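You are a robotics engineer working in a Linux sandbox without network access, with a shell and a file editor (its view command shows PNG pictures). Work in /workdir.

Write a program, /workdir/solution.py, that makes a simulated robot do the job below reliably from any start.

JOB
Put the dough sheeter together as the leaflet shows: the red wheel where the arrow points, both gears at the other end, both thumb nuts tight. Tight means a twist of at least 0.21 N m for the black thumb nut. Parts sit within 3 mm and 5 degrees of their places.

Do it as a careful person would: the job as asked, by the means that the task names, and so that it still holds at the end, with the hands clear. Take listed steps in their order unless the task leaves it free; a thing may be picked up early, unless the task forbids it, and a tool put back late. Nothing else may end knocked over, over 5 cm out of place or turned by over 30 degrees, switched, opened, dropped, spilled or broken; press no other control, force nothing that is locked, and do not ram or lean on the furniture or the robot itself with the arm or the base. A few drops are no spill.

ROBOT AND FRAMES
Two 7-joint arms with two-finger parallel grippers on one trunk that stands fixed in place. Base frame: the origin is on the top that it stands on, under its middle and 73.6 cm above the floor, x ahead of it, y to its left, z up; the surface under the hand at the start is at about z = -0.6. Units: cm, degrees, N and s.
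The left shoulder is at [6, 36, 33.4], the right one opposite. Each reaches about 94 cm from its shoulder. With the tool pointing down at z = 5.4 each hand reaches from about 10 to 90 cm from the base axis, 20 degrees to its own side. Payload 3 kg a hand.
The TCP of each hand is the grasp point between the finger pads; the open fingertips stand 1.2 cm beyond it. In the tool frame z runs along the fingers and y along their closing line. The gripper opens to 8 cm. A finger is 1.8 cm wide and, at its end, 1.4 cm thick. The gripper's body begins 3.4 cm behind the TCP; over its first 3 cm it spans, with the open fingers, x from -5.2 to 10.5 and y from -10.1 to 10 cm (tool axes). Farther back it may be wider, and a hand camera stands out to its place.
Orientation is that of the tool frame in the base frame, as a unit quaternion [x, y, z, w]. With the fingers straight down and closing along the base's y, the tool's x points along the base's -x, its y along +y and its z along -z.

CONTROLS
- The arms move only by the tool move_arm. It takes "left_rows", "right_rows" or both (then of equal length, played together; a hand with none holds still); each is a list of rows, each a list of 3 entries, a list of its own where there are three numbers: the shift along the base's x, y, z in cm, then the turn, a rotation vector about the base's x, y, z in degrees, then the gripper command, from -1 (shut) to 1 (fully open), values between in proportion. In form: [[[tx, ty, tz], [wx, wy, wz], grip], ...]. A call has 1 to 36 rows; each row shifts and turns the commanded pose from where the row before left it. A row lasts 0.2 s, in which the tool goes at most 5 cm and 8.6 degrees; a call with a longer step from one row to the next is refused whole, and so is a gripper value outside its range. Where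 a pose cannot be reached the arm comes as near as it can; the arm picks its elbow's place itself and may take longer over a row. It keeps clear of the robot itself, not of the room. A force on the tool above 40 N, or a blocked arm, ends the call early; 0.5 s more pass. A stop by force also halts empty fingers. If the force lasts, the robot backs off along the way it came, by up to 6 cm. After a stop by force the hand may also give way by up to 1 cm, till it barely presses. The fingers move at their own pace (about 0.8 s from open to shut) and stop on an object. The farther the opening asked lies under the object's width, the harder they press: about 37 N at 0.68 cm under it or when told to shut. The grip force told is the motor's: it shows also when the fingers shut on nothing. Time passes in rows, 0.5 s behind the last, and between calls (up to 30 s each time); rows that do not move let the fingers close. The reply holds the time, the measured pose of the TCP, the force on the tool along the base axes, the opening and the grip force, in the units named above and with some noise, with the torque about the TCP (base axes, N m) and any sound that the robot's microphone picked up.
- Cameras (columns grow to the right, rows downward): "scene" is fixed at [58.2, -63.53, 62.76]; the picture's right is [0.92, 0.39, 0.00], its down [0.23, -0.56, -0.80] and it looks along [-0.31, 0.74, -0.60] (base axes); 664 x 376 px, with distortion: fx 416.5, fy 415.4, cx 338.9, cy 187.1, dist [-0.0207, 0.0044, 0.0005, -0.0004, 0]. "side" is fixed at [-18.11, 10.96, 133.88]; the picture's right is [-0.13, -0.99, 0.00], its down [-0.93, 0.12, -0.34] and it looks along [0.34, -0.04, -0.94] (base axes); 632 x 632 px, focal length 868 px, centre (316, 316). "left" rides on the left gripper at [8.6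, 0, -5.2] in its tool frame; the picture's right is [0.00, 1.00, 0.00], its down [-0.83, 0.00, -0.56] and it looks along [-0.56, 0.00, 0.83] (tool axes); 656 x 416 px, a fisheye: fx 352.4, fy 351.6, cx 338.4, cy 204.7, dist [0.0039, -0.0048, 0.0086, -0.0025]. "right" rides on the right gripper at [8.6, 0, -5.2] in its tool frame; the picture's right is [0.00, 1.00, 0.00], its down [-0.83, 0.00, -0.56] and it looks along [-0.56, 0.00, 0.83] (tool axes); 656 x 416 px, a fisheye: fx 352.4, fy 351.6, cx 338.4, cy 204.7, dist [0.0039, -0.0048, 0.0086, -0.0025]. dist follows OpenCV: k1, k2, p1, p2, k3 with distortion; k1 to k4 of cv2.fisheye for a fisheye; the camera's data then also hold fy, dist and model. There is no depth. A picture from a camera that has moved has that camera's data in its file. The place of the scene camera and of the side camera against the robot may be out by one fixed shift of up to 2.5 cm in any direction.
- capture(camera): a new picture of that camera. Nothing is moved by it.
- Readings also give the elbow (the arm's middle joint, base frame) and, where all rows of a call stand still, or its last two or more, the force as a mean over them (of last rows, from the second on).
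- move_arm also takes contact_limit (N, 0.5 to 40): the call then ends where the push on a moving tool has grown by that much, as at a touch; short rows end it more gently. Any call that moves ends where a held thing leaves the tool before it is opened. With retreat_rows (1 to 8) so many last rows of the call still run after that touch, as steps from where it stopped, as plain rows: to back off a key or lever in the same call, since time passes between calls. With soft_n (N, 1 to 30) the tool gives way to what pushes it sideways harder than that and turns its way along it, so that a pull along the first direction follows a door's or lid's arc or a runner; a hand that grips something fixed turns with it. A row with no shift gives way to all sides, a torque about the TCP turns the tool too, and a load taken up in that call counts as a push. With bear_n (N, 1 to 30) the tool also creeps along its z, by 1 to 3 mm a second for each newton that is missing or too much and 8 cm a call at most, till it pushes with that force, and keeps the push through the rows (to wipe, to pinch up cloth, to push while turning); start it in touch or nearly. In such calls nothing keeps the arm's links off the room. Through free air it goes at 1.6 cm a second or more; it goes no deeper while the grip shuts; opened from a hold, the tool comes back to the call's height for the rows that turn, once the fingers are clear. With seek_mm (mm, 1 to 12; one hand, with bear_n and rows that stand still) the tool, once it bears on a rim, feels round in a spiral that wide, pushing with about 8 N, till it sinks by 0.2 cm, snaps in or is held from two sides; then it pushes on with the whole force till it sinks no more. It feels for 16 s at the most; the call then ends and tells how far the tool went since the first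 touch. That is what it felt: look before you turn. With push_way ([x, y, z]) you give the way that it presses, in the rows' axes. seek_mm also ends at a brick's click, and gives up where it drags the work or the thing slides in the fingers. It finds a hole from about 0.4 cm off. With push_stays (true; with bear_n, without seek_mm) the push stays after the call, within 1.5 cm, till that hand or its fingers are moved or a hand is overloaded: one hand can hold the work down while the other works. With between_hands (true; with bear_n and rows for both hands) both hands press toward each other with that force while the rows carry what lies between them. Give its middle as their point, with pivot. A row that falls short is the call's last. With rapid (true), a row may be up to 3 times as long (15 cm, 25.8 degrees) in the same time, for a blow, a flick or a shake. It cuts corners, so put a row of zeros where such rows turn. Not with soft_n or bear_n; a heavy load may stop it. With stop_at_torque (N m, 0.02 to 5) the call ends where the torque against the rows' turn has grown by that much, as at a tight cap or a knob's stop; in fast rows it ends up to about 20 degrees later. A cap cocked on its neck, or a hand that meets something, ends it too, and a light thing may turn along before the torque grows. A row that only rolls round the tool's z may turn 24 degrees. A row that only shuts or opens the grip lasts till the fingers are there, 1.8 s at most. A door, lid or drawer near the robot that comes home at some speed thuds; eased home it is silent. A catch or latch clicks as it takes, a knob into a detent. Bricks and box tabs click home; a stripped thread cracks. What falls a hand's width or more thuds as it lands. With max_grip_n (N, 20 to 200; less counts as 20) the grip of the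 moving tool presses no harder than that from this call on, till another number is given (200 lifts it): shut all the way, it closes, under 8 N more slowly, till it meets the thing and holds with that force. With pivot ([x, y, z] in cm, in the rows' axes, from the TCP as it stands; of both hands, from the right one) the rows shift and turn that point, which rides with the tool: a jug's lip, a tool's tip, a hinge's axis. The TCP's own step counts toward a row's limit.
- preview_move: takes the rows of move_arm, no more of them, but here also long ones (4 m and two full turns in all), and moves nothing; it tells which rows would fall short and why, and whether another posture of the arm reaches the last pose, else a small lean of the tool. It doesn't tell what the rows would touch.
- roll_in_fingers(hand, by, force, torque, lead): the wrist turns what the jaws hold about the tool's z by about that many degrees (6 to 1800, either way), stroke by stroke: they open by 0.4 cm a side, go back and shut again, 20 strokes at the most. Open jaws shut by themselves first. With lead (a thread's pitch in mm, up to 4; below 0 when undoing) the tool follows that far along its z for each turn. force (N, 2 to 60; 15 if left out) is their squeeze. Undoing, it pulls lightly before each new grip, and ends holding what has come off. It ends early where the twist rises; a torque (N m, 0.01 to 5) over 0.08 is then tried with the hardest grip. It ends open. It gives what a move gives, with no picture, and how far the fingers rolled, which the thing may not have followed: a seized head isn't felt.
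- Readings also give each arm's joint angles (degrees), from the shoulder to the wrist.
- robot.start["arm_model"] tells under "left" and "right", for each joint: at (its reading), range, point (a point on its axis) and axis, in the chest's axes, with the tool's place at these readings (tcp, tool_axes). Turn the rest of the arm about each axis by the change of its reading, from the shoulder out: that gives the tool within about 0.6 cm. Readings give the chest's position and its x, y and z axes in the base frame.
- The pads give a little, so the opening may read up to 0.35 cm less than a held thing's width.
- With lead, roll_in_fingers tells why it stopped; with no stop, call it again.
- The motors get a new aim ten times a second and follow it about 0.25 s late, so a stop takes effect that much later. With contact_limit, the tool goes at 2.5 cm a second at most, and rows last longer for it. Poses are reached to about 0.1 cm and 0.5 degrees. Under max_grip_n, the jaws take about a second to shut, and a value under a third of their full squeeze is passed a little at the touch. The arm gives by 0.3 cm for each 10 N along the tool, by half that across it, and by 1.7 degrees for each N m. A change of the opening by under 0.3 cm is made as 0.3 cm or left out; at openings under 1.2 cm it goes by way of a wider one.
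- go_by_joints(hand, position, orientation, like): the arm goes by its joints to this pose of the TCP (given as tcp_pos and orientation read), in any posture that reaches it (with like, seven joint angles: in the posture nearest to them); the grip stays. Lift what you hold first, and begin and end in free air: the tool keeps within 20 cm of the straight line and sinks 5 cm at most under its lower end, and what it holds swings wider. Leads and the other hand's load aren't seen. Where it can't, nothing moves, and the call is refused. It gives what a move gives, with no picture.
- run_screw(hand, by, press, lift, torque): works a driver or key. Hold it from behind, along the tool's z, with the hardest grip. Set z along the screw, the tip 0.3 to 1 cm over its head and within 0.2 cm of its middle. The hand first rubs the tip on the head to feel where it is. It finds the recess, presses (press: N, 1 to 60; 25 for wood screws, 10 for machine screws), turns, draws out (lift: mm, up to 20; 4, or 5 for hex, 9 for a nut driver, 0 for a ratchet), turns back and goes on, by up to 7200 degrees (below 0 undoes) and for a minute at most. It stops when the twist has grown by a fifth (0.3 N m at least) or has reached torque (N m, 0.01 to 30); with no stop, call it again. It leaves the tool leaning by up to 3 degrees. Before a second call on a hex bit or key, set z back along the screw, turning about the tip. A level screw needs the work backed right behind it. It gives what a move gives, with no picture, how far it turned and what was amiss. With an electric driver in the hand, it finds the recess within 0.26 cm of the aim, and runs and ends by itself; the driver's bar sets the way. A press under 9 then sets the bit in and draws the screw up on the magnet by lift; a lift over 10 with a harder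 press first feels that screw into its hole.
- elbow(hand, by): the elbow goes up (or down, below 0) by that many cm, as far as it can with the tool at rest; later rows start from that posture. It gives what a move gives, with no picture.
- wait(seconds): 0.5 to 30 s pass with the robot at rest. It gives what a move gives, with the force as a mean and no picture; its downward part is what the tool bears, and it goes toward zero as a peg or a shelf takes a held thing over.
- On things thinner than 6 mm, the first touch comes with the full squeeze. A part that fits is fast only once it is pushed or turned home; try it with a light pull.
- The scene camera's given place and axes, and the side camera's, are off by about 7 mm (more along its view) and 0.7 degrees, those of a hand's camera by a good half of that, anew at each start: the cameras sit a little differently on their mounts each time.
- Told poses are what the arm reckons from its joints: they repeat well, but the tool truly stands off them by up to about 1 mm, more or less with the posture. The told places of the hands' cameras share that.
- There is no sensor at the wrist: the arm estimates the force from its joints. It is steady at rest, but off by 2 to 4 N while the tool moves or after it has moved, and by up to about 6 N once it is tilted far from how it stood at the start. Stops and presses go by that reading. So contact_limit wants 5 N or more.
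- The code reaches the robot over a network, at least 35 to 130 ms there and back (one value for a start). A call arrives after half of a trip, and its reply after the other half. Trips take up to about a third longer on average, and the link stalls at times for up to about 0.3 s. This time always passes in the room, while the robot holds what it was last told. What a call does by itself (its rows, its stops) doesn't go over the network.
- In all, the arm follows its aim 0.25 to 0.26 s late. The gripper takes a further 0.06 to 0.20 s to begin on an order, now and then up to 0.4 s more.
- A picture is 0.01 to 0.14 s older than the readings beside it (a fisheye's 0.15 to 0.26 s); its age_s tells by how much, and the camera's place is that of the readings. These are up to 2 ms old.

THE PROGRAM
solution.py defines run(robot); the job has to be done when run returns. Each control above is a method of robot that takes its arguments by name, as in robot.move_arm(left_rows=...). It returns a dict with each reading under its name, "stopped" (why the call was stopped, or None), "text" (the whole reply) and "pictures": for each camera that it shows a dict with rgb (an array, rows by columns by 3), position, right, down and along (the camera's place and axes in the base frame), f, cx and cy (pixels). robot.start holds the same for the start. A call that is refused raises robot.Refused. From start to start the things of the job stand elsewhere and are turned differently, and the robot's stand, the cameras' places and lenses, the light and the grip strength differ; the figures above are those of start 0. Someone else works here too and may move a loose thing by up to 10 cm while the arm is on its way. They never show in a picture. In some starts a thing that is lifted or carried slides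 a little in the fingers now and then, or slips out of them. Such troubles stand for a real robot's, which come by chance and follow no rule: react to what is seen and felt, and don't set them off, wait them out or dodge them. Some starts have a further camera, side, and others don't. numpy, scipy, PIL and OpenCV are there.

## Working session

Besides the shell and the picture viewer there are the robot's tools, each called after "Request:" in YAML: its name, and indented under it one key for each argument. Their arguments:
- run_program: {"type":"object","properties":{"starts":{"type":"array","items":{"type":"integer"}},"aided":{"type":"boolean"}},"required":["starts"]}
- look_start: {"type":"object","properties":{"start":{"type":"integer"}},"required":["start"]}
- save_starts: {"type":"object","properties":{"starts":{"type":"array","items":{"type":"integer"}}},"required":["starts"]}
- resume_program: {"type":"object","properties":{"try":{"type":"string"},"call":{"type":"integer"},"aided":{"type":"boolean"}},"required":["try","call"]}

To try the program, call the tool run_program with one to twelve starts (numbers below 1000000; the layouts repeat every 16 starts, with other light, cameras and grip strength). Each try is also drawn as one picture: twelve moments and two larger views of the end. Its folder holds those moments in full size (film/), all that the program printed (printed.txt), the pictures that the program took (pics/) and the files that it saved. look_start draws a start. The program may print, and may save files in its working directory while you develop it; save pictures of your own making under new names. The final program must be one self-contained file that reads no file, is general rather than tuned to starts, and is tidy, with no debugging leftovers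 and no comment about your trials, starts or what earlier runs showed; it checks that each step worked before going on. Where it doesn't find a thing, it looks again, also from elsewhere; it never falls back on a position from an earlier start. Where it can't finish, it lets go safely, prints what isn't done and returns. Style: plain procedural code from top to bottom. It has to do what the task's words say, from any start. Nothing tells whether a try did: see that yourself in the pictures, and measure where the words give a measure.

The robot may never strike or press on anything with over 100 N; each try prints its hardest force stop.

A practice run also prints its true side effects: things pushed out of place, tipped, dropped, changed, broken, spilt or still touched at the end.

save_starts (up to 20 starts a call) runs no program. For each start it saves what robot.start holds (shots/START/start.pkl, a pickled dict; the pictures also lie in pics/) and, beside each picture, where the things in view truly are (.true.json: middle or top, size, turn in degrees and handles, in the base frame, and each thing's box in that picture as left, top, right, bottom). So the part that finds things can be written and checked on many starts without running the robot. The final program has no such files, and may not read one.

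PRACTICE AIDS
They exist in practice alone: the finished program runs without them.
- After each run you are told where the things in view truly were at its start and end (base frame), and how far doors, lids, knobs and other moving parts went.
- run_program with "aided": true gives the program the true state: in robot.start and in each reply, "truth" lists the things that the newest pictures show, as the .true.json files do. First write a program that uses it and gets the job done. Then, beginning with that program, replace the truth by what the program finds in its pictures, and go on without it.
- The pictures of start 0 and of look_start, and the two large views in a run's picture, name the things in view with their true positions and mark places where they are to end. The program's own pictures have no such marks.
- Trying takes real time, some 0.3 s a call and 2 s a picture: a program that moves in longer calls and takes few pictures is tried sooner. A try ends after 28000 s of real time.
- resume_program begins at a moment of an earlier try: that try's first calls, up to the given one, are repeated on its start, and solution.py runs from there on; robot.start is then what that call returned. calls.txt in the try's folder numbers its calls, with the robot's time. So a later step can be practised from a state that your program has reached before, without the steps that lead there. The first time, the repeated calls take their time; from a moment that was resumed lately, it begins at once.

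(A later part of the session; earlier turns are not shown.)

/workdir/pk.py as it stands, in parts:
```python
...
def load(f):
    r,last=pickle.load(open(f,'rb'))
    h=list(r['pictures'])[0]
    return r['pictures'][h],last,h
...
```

```bash
cd /workdir; export OMP_NUM_THREADS=1; cmp solution.py v/final_B.py && cmp solution.py runs/044_start76/solution.py && echo "solution.py is the tested file"; cat > t66.py <<'EOF'
import numpy as np, cv2
# true end middles: wheel roller, plain roller, 4 blocks, bridge, 2 plates, 2 nuts; wheel roller's turn
E={67:([34.8,-0.2,5.2, 34.8,1.9,9.5, 34.7,8.5,11.6, 34.7,-6.2,7.4, 34.7,8.5,7.4, 34.7,-6.2,11.6, 34.8,1.2,14.3, 40.9,1.1,7.8, 28.6,1.2,7.8, 36.8,-6.2,14.4, 32.6,8.5,14.4],-90),
68:([36.2,-2.9,4.7, 36.0,-0.8,8.9, 35.4,5.6,10.9, 36.6,-8.6,6.8, 35.4,5.6,6.8, 36.6,-8.7,10.9, 36.0,-1.5,13.5, 30.1,-2.0,7.2, 41.9,-1.0,7.2, 38.6,-8.5,13.7, 33.4,5.4,13.7],-85),
69:([35.7,4.4,5.1, 35.6,6.4,9.1, 36.1,-1.1,7.1, 35.1,12.5,11.1, 36.0,-1.1,11.1, 35.2,12.6,7.1, 35.6,5.8,13.6, 41.3,6.2,7.5, 29.9,5.4,7.5, 38.0,-0.9,13.7, 33.2,12.4,13.7],-86),
70:([36.1,7.6,4.9, 36.4,9.8,9.3, 37.1,16.6,7.1, 35.6,1.5,11.6, 37.1,16.6,11.5, 35.5,1.5,7.1, 36.3,9.0,14.3, 42.6,8.4,7.6, 30.1,9.7,7.6, 37.7,1.3,14.4, 34.9,16.8,14.4],-96),
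71:([31.5,1.8,5.1, 31.4,3.8,9.2, 32.1,-3.8,11.2, 32.0,-3.8,7.1, 30.8,10.1,7.1, 30.8,10.1,11.2, 31.5,3.2,13.7, 25.6,2.7,7.5, 37.2,3.7,7.5, 34.0,-3.6,13.9, 28.8,9.9,13.9],-85),
72:([32.2,2.5,4.9, 32.4,4.6,9.2, 33.0,11.3,11.3, 33.1,11.3,7.0, 31.6,-3.4,7.0, 31.6,-3.4,11.3, 32.3,3.9,14.0, 38.5,3.4,7.5, 26.2,4.6,7.5, 31.0,11.5,14.1, 33.7,-3.6,14.1],-96),
73:([31.5,7.9,5.2, 31.4,10.1,9.4, 30.7,16.6,7.3, 30.7,16.6,11.5, 32.1,2.1,7.3, 32.1,2.1,11.5, 31.4,9.3,14.1, 25.4,8.7,7.7, 37.4,10.0,7.7, 28.6,16.4,14.2, 34.2,2.4,14.2],-84),
74:([33.6,14.2,5.0, 33.8,16.4,9.5, 34.3,23.4,11.7, 33.2,8.0,11.7, 34.3,23.4,7.3, 33.2,8.0,7.3, 33.7,15.6,14.5, 40.1,15.3,7.7, 27.3,16.2,7.7, 32.1,23.5,14.7, 35.4,7.8,14.7],-94),
75:([35.5,0.2,5.3, 35.7,2.2,9.4, 35.3,-5.6,11.4, 35.9,8.5,11.4, 35.9,8.6,7.3, 35.3,-5.5,7.3, 35.6,1.5,14.0, 41.5,1.2,7.7, 29.7,1.7,7.7, 37.3,-5.6,14.1, 33.9,8.6,14.1],-93),
76:([35.7,-4.3,4.8, 35.5,-2.2,8.9, 36.2,-9.9,10.9, 35.0,4.0,6.9, 36.1,-9.8,6.9, 35.0,4.0,10.9, 35.6,-2.9,13.4, 29.8,-3.4,7.3, 41.4,-2.4,7.3, 33.0,3.8,13.5, 38.1,-9.7,13.5],-85)}
N=np.array([(1.38,0,5.44),(-0.72,0,9.72)]+[(a*7.27,0,z) for a in(-1,1) for z in(7.58,11.86)]+[(0,0,14.36)]+[(0,a*6.05,7.94) for a in(-1,1)]+[(a*7.27,a*2.07,14.54) for a in(-1,1)])
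from scipy.optimize import least_squares
from scipy.spatial.distance import cdist
for s,(p,yaw) in E.items():
    P=np.reshape(p,(-1,3))
    def M(v):
        c,n=np.cos(np.radians(v[3])),np.sin(np.radians(v[3])); return v[4]*N@np.array([[c,n,0],[-n,c,0],[0,0,1]])+v[:3]
    v0=np.r_[P[6,:2],-0.5,yaw,1]; k=cdist(P,M(v0)).argmin(1); assert len(set(k))==11
    v=least_squares(lambda v:(M(v)[k]-P).ravel(),v0).x
    print(s,'scale %.3f'%v[4],'worst offset from the assembled layout %.1f mm'%(10*np.linalg.norm(M(v)[k]-P,axis=1).max()))
import glob
ims=[]
for s in E:
    f=sorted(glob.glob('runs/044_start%d/pics/*.png'%s),key=lambda f:int(f.split('/')[-1].split('_')[0]))
    for g in (f[-5],f[-1]):
        im=cv2.imread(g)[20:380,130:530].copy(); cv2.putText(im,str(s),(4,22),0,0.8,(0,255,255),2); ims.append(im)
cv2.imwrite('v/a.png',cv2.resize(np.vstack([np.hstack(ims[k:k+4]) for k in range(0,20,4)]),None,fx=0.8,fy=0.8,interpolation=cv2.INTER_AREA))
EOF
python3 t66.py; grep -nE "open\(|pickle|truth|debug|start [0-9]" solution.py; grep -n "print(" solution.py
```

```text
solution.py is the tested file
67 scale 1.011 worst offset from the assembled layout 1.1 mm
68 scale 0.983 worst offset from the assembled layout 1.2 mm
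69 scale 0.941 worst offset from the assembled layout 1.1 mm
70 scale 1.043 worst offset from the assembled layout 1.1 mm
71 scale 0.961 worst offset from the assembled layout 1.0 mm
72 scale 1.016 worst offset from the assembled layout 1.2 mm
73 scale 0.998 worst offset from the assembled layout 1.0 mm
74 scale 1.061 worst offset from the assembled layout 1.2 mm
75 scale 0.970 worst offset from the assembled layout 0.9 mm
76 scale 0.955 worst offset from the assembled layout 1.1 mm
1146:def footprint(thing, margin):
1185:    filled, region, seeds = stripes.copy(), on_table(job, 0) & ~footprint(job['frame'], 0), []
1188:            filled[footprint(thing, 0.5) & (stripes < 0.6)] = 0.6
1193:    taken = footprint(make_thing('board', at, 1.0, parts_board(*half)), 1)
1202:    at, half = striped_patch(job, filled, region & ~footprint(rest, 1))
1963:    return on_table(job, 1) & (GRID[..., 0] > -3) & ~footprint(job['leaflet'], 1)
1994:            add_parts(job, near, kind, footprint(job['frame'], 1), 0.85 * sure, lift)
2432:    print('The', thing['kind'], 'slipped out of the fingers; looking for it.')
2612:        print('Stopped: %s.' % trouble)
2616:        print('The hands could not be taken clear: %s.' % trouble)
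2618:    print('Not done: %s.' % ', '.join(undone) if undone else 'The dough sheeter is put together.')
```

View /workdir/v/a.png

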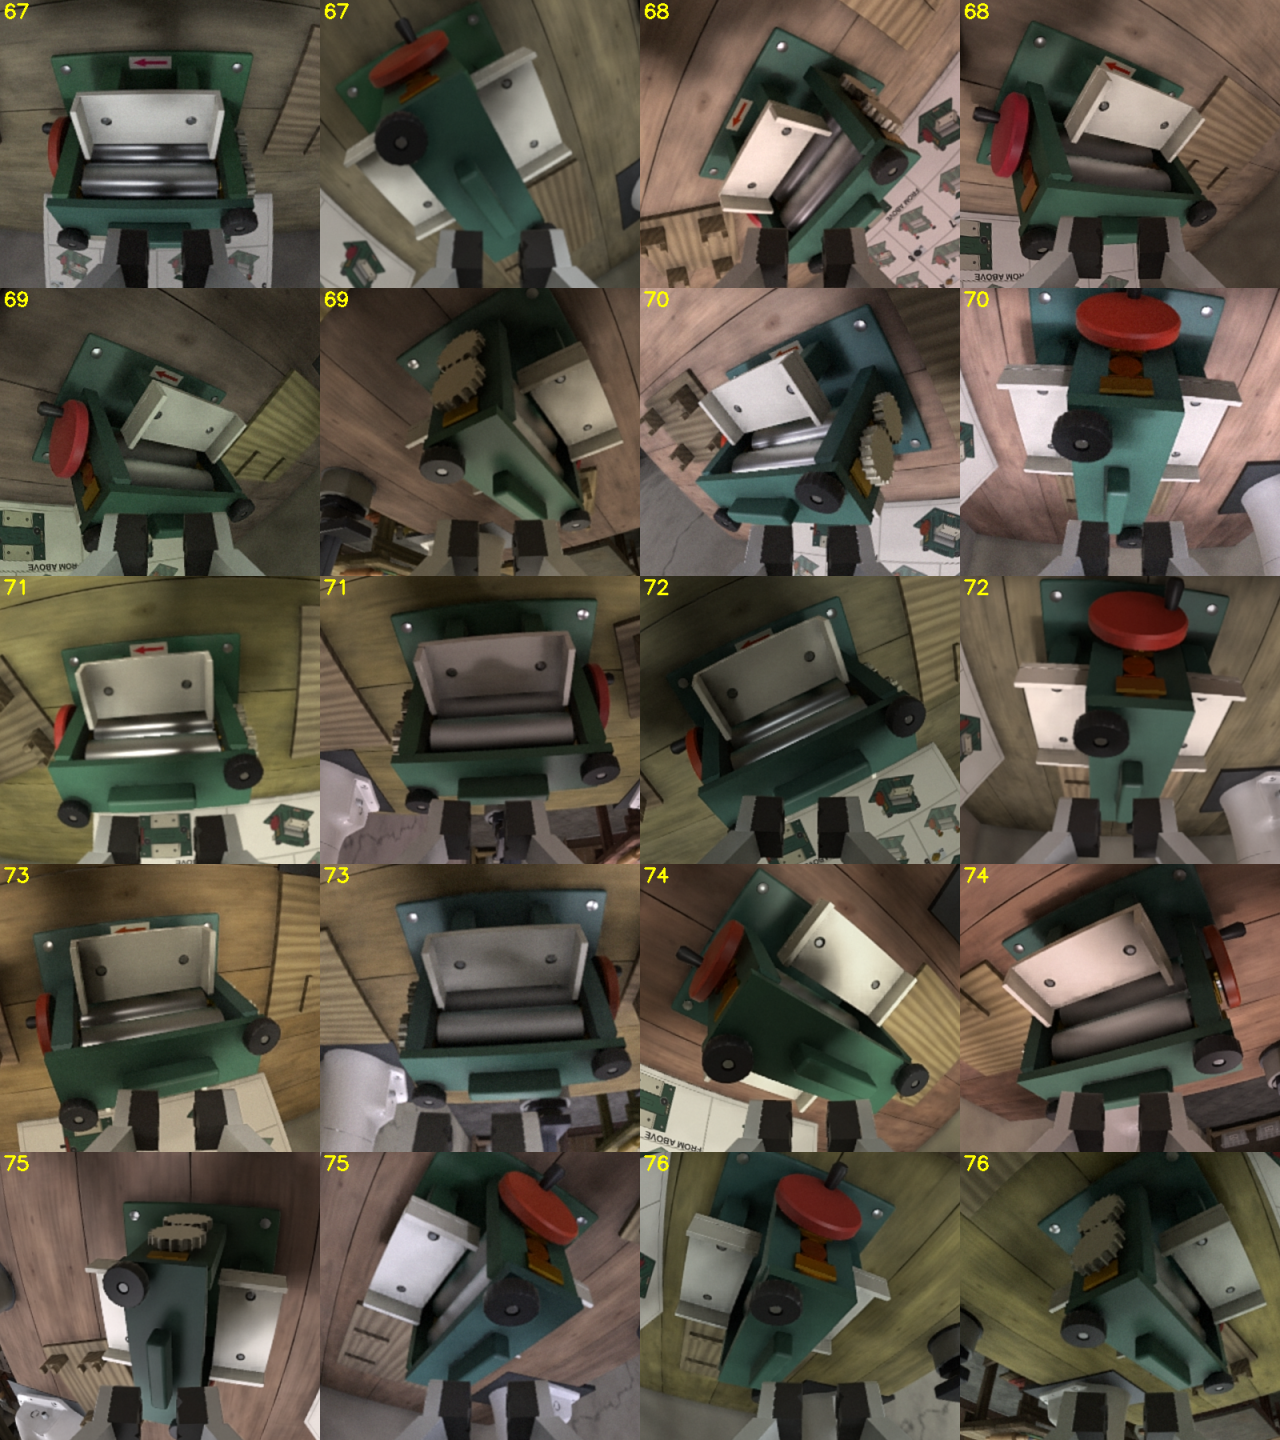

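```bash
cd /workdir; export OMP_NUM_THREADS=1; cat > t67.py <<'EOF'
import numpy as np, cv2, glob, json
rows=[]
for s,c in {74:(33.7,15.6,5),75:(35.6,1.5,5),76:(35.6,-2.9,5)}.items():
    f=sorted(glob.glob('runs/044_start%d/pics/*.png'%s),key=lambda f:int(f.split('/')[-1].split('_')[0])); f=f[len(f)*2//5:-12]; sc=[]
    for g in f:
        p=json.load(open(g[:-4]+'.json')); w=np.subtract(c,p['position'])-(3,0,0); d=np.linalg.norm(w)
        sc.append(w@p['along']/d+0.4*min(w[0]/d,0.2)-0.004*d)
    rows.append(np.hstack([cv2.putText(cv2.imread(f[k]),str(s),(4,22),0,0.8,(0,255,255),2) for k in np.argsort(sc)[-3:]]))
cv2.imwrite('v/a.png',cv2.resize(np.vstack(rows),None,fx=0.8,fy=0.8,interpolation=cv2.INTER_AREA))
EOF
python3 t67.py
```

```text
(no output)
```

View /workdir/v/a.png

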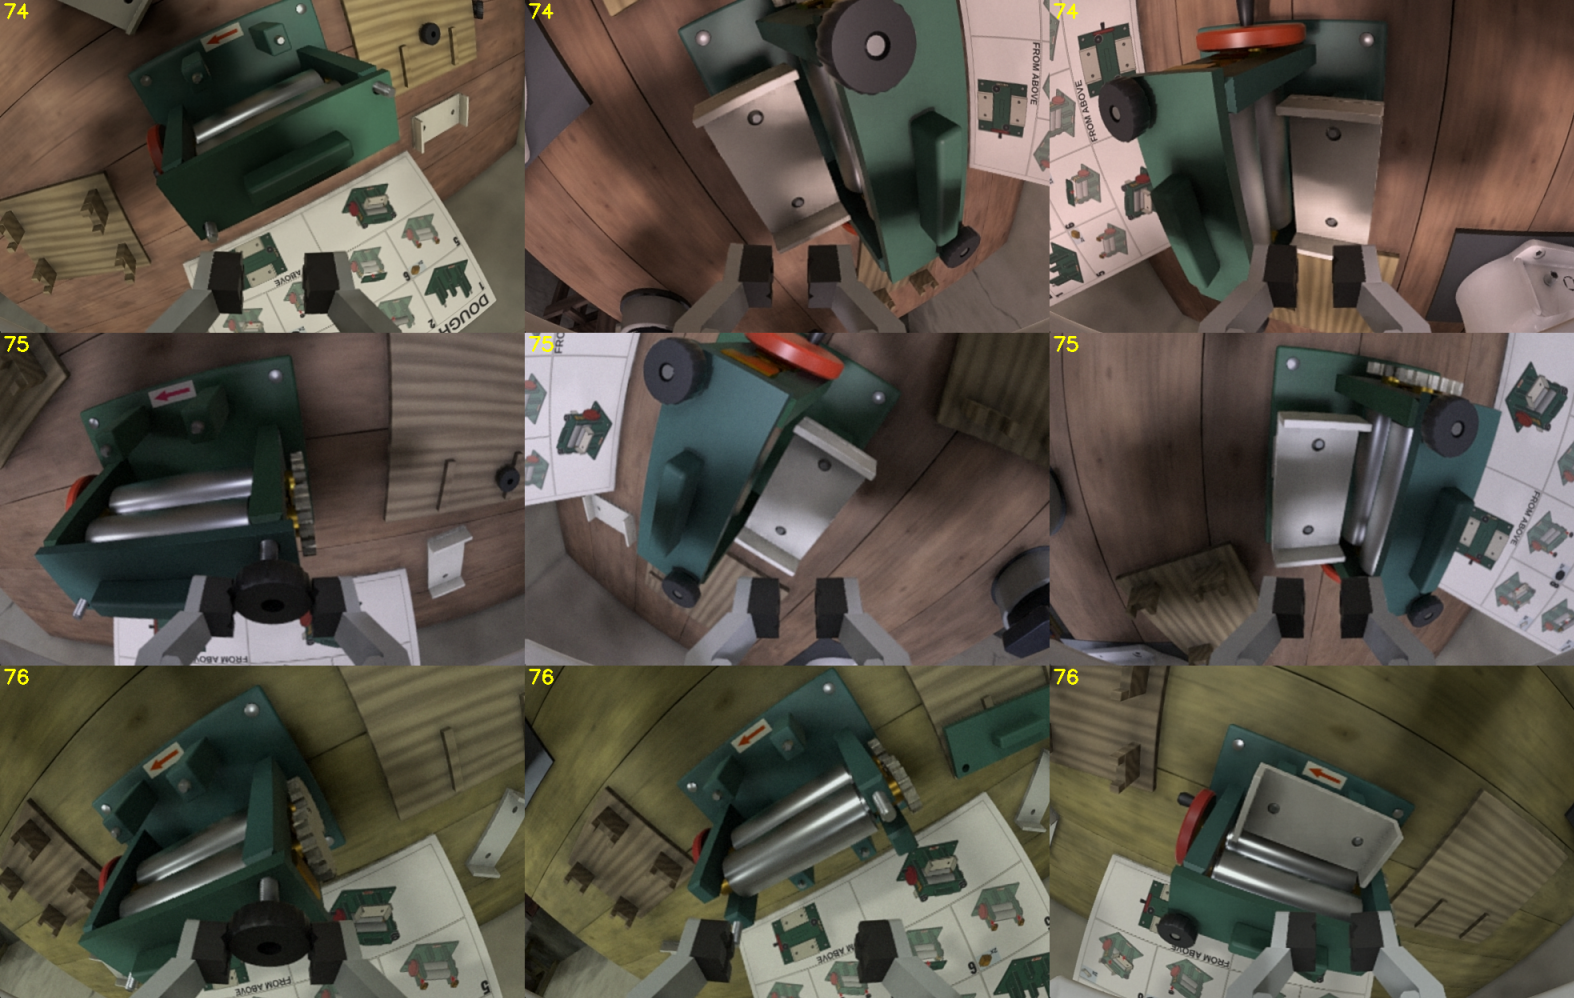

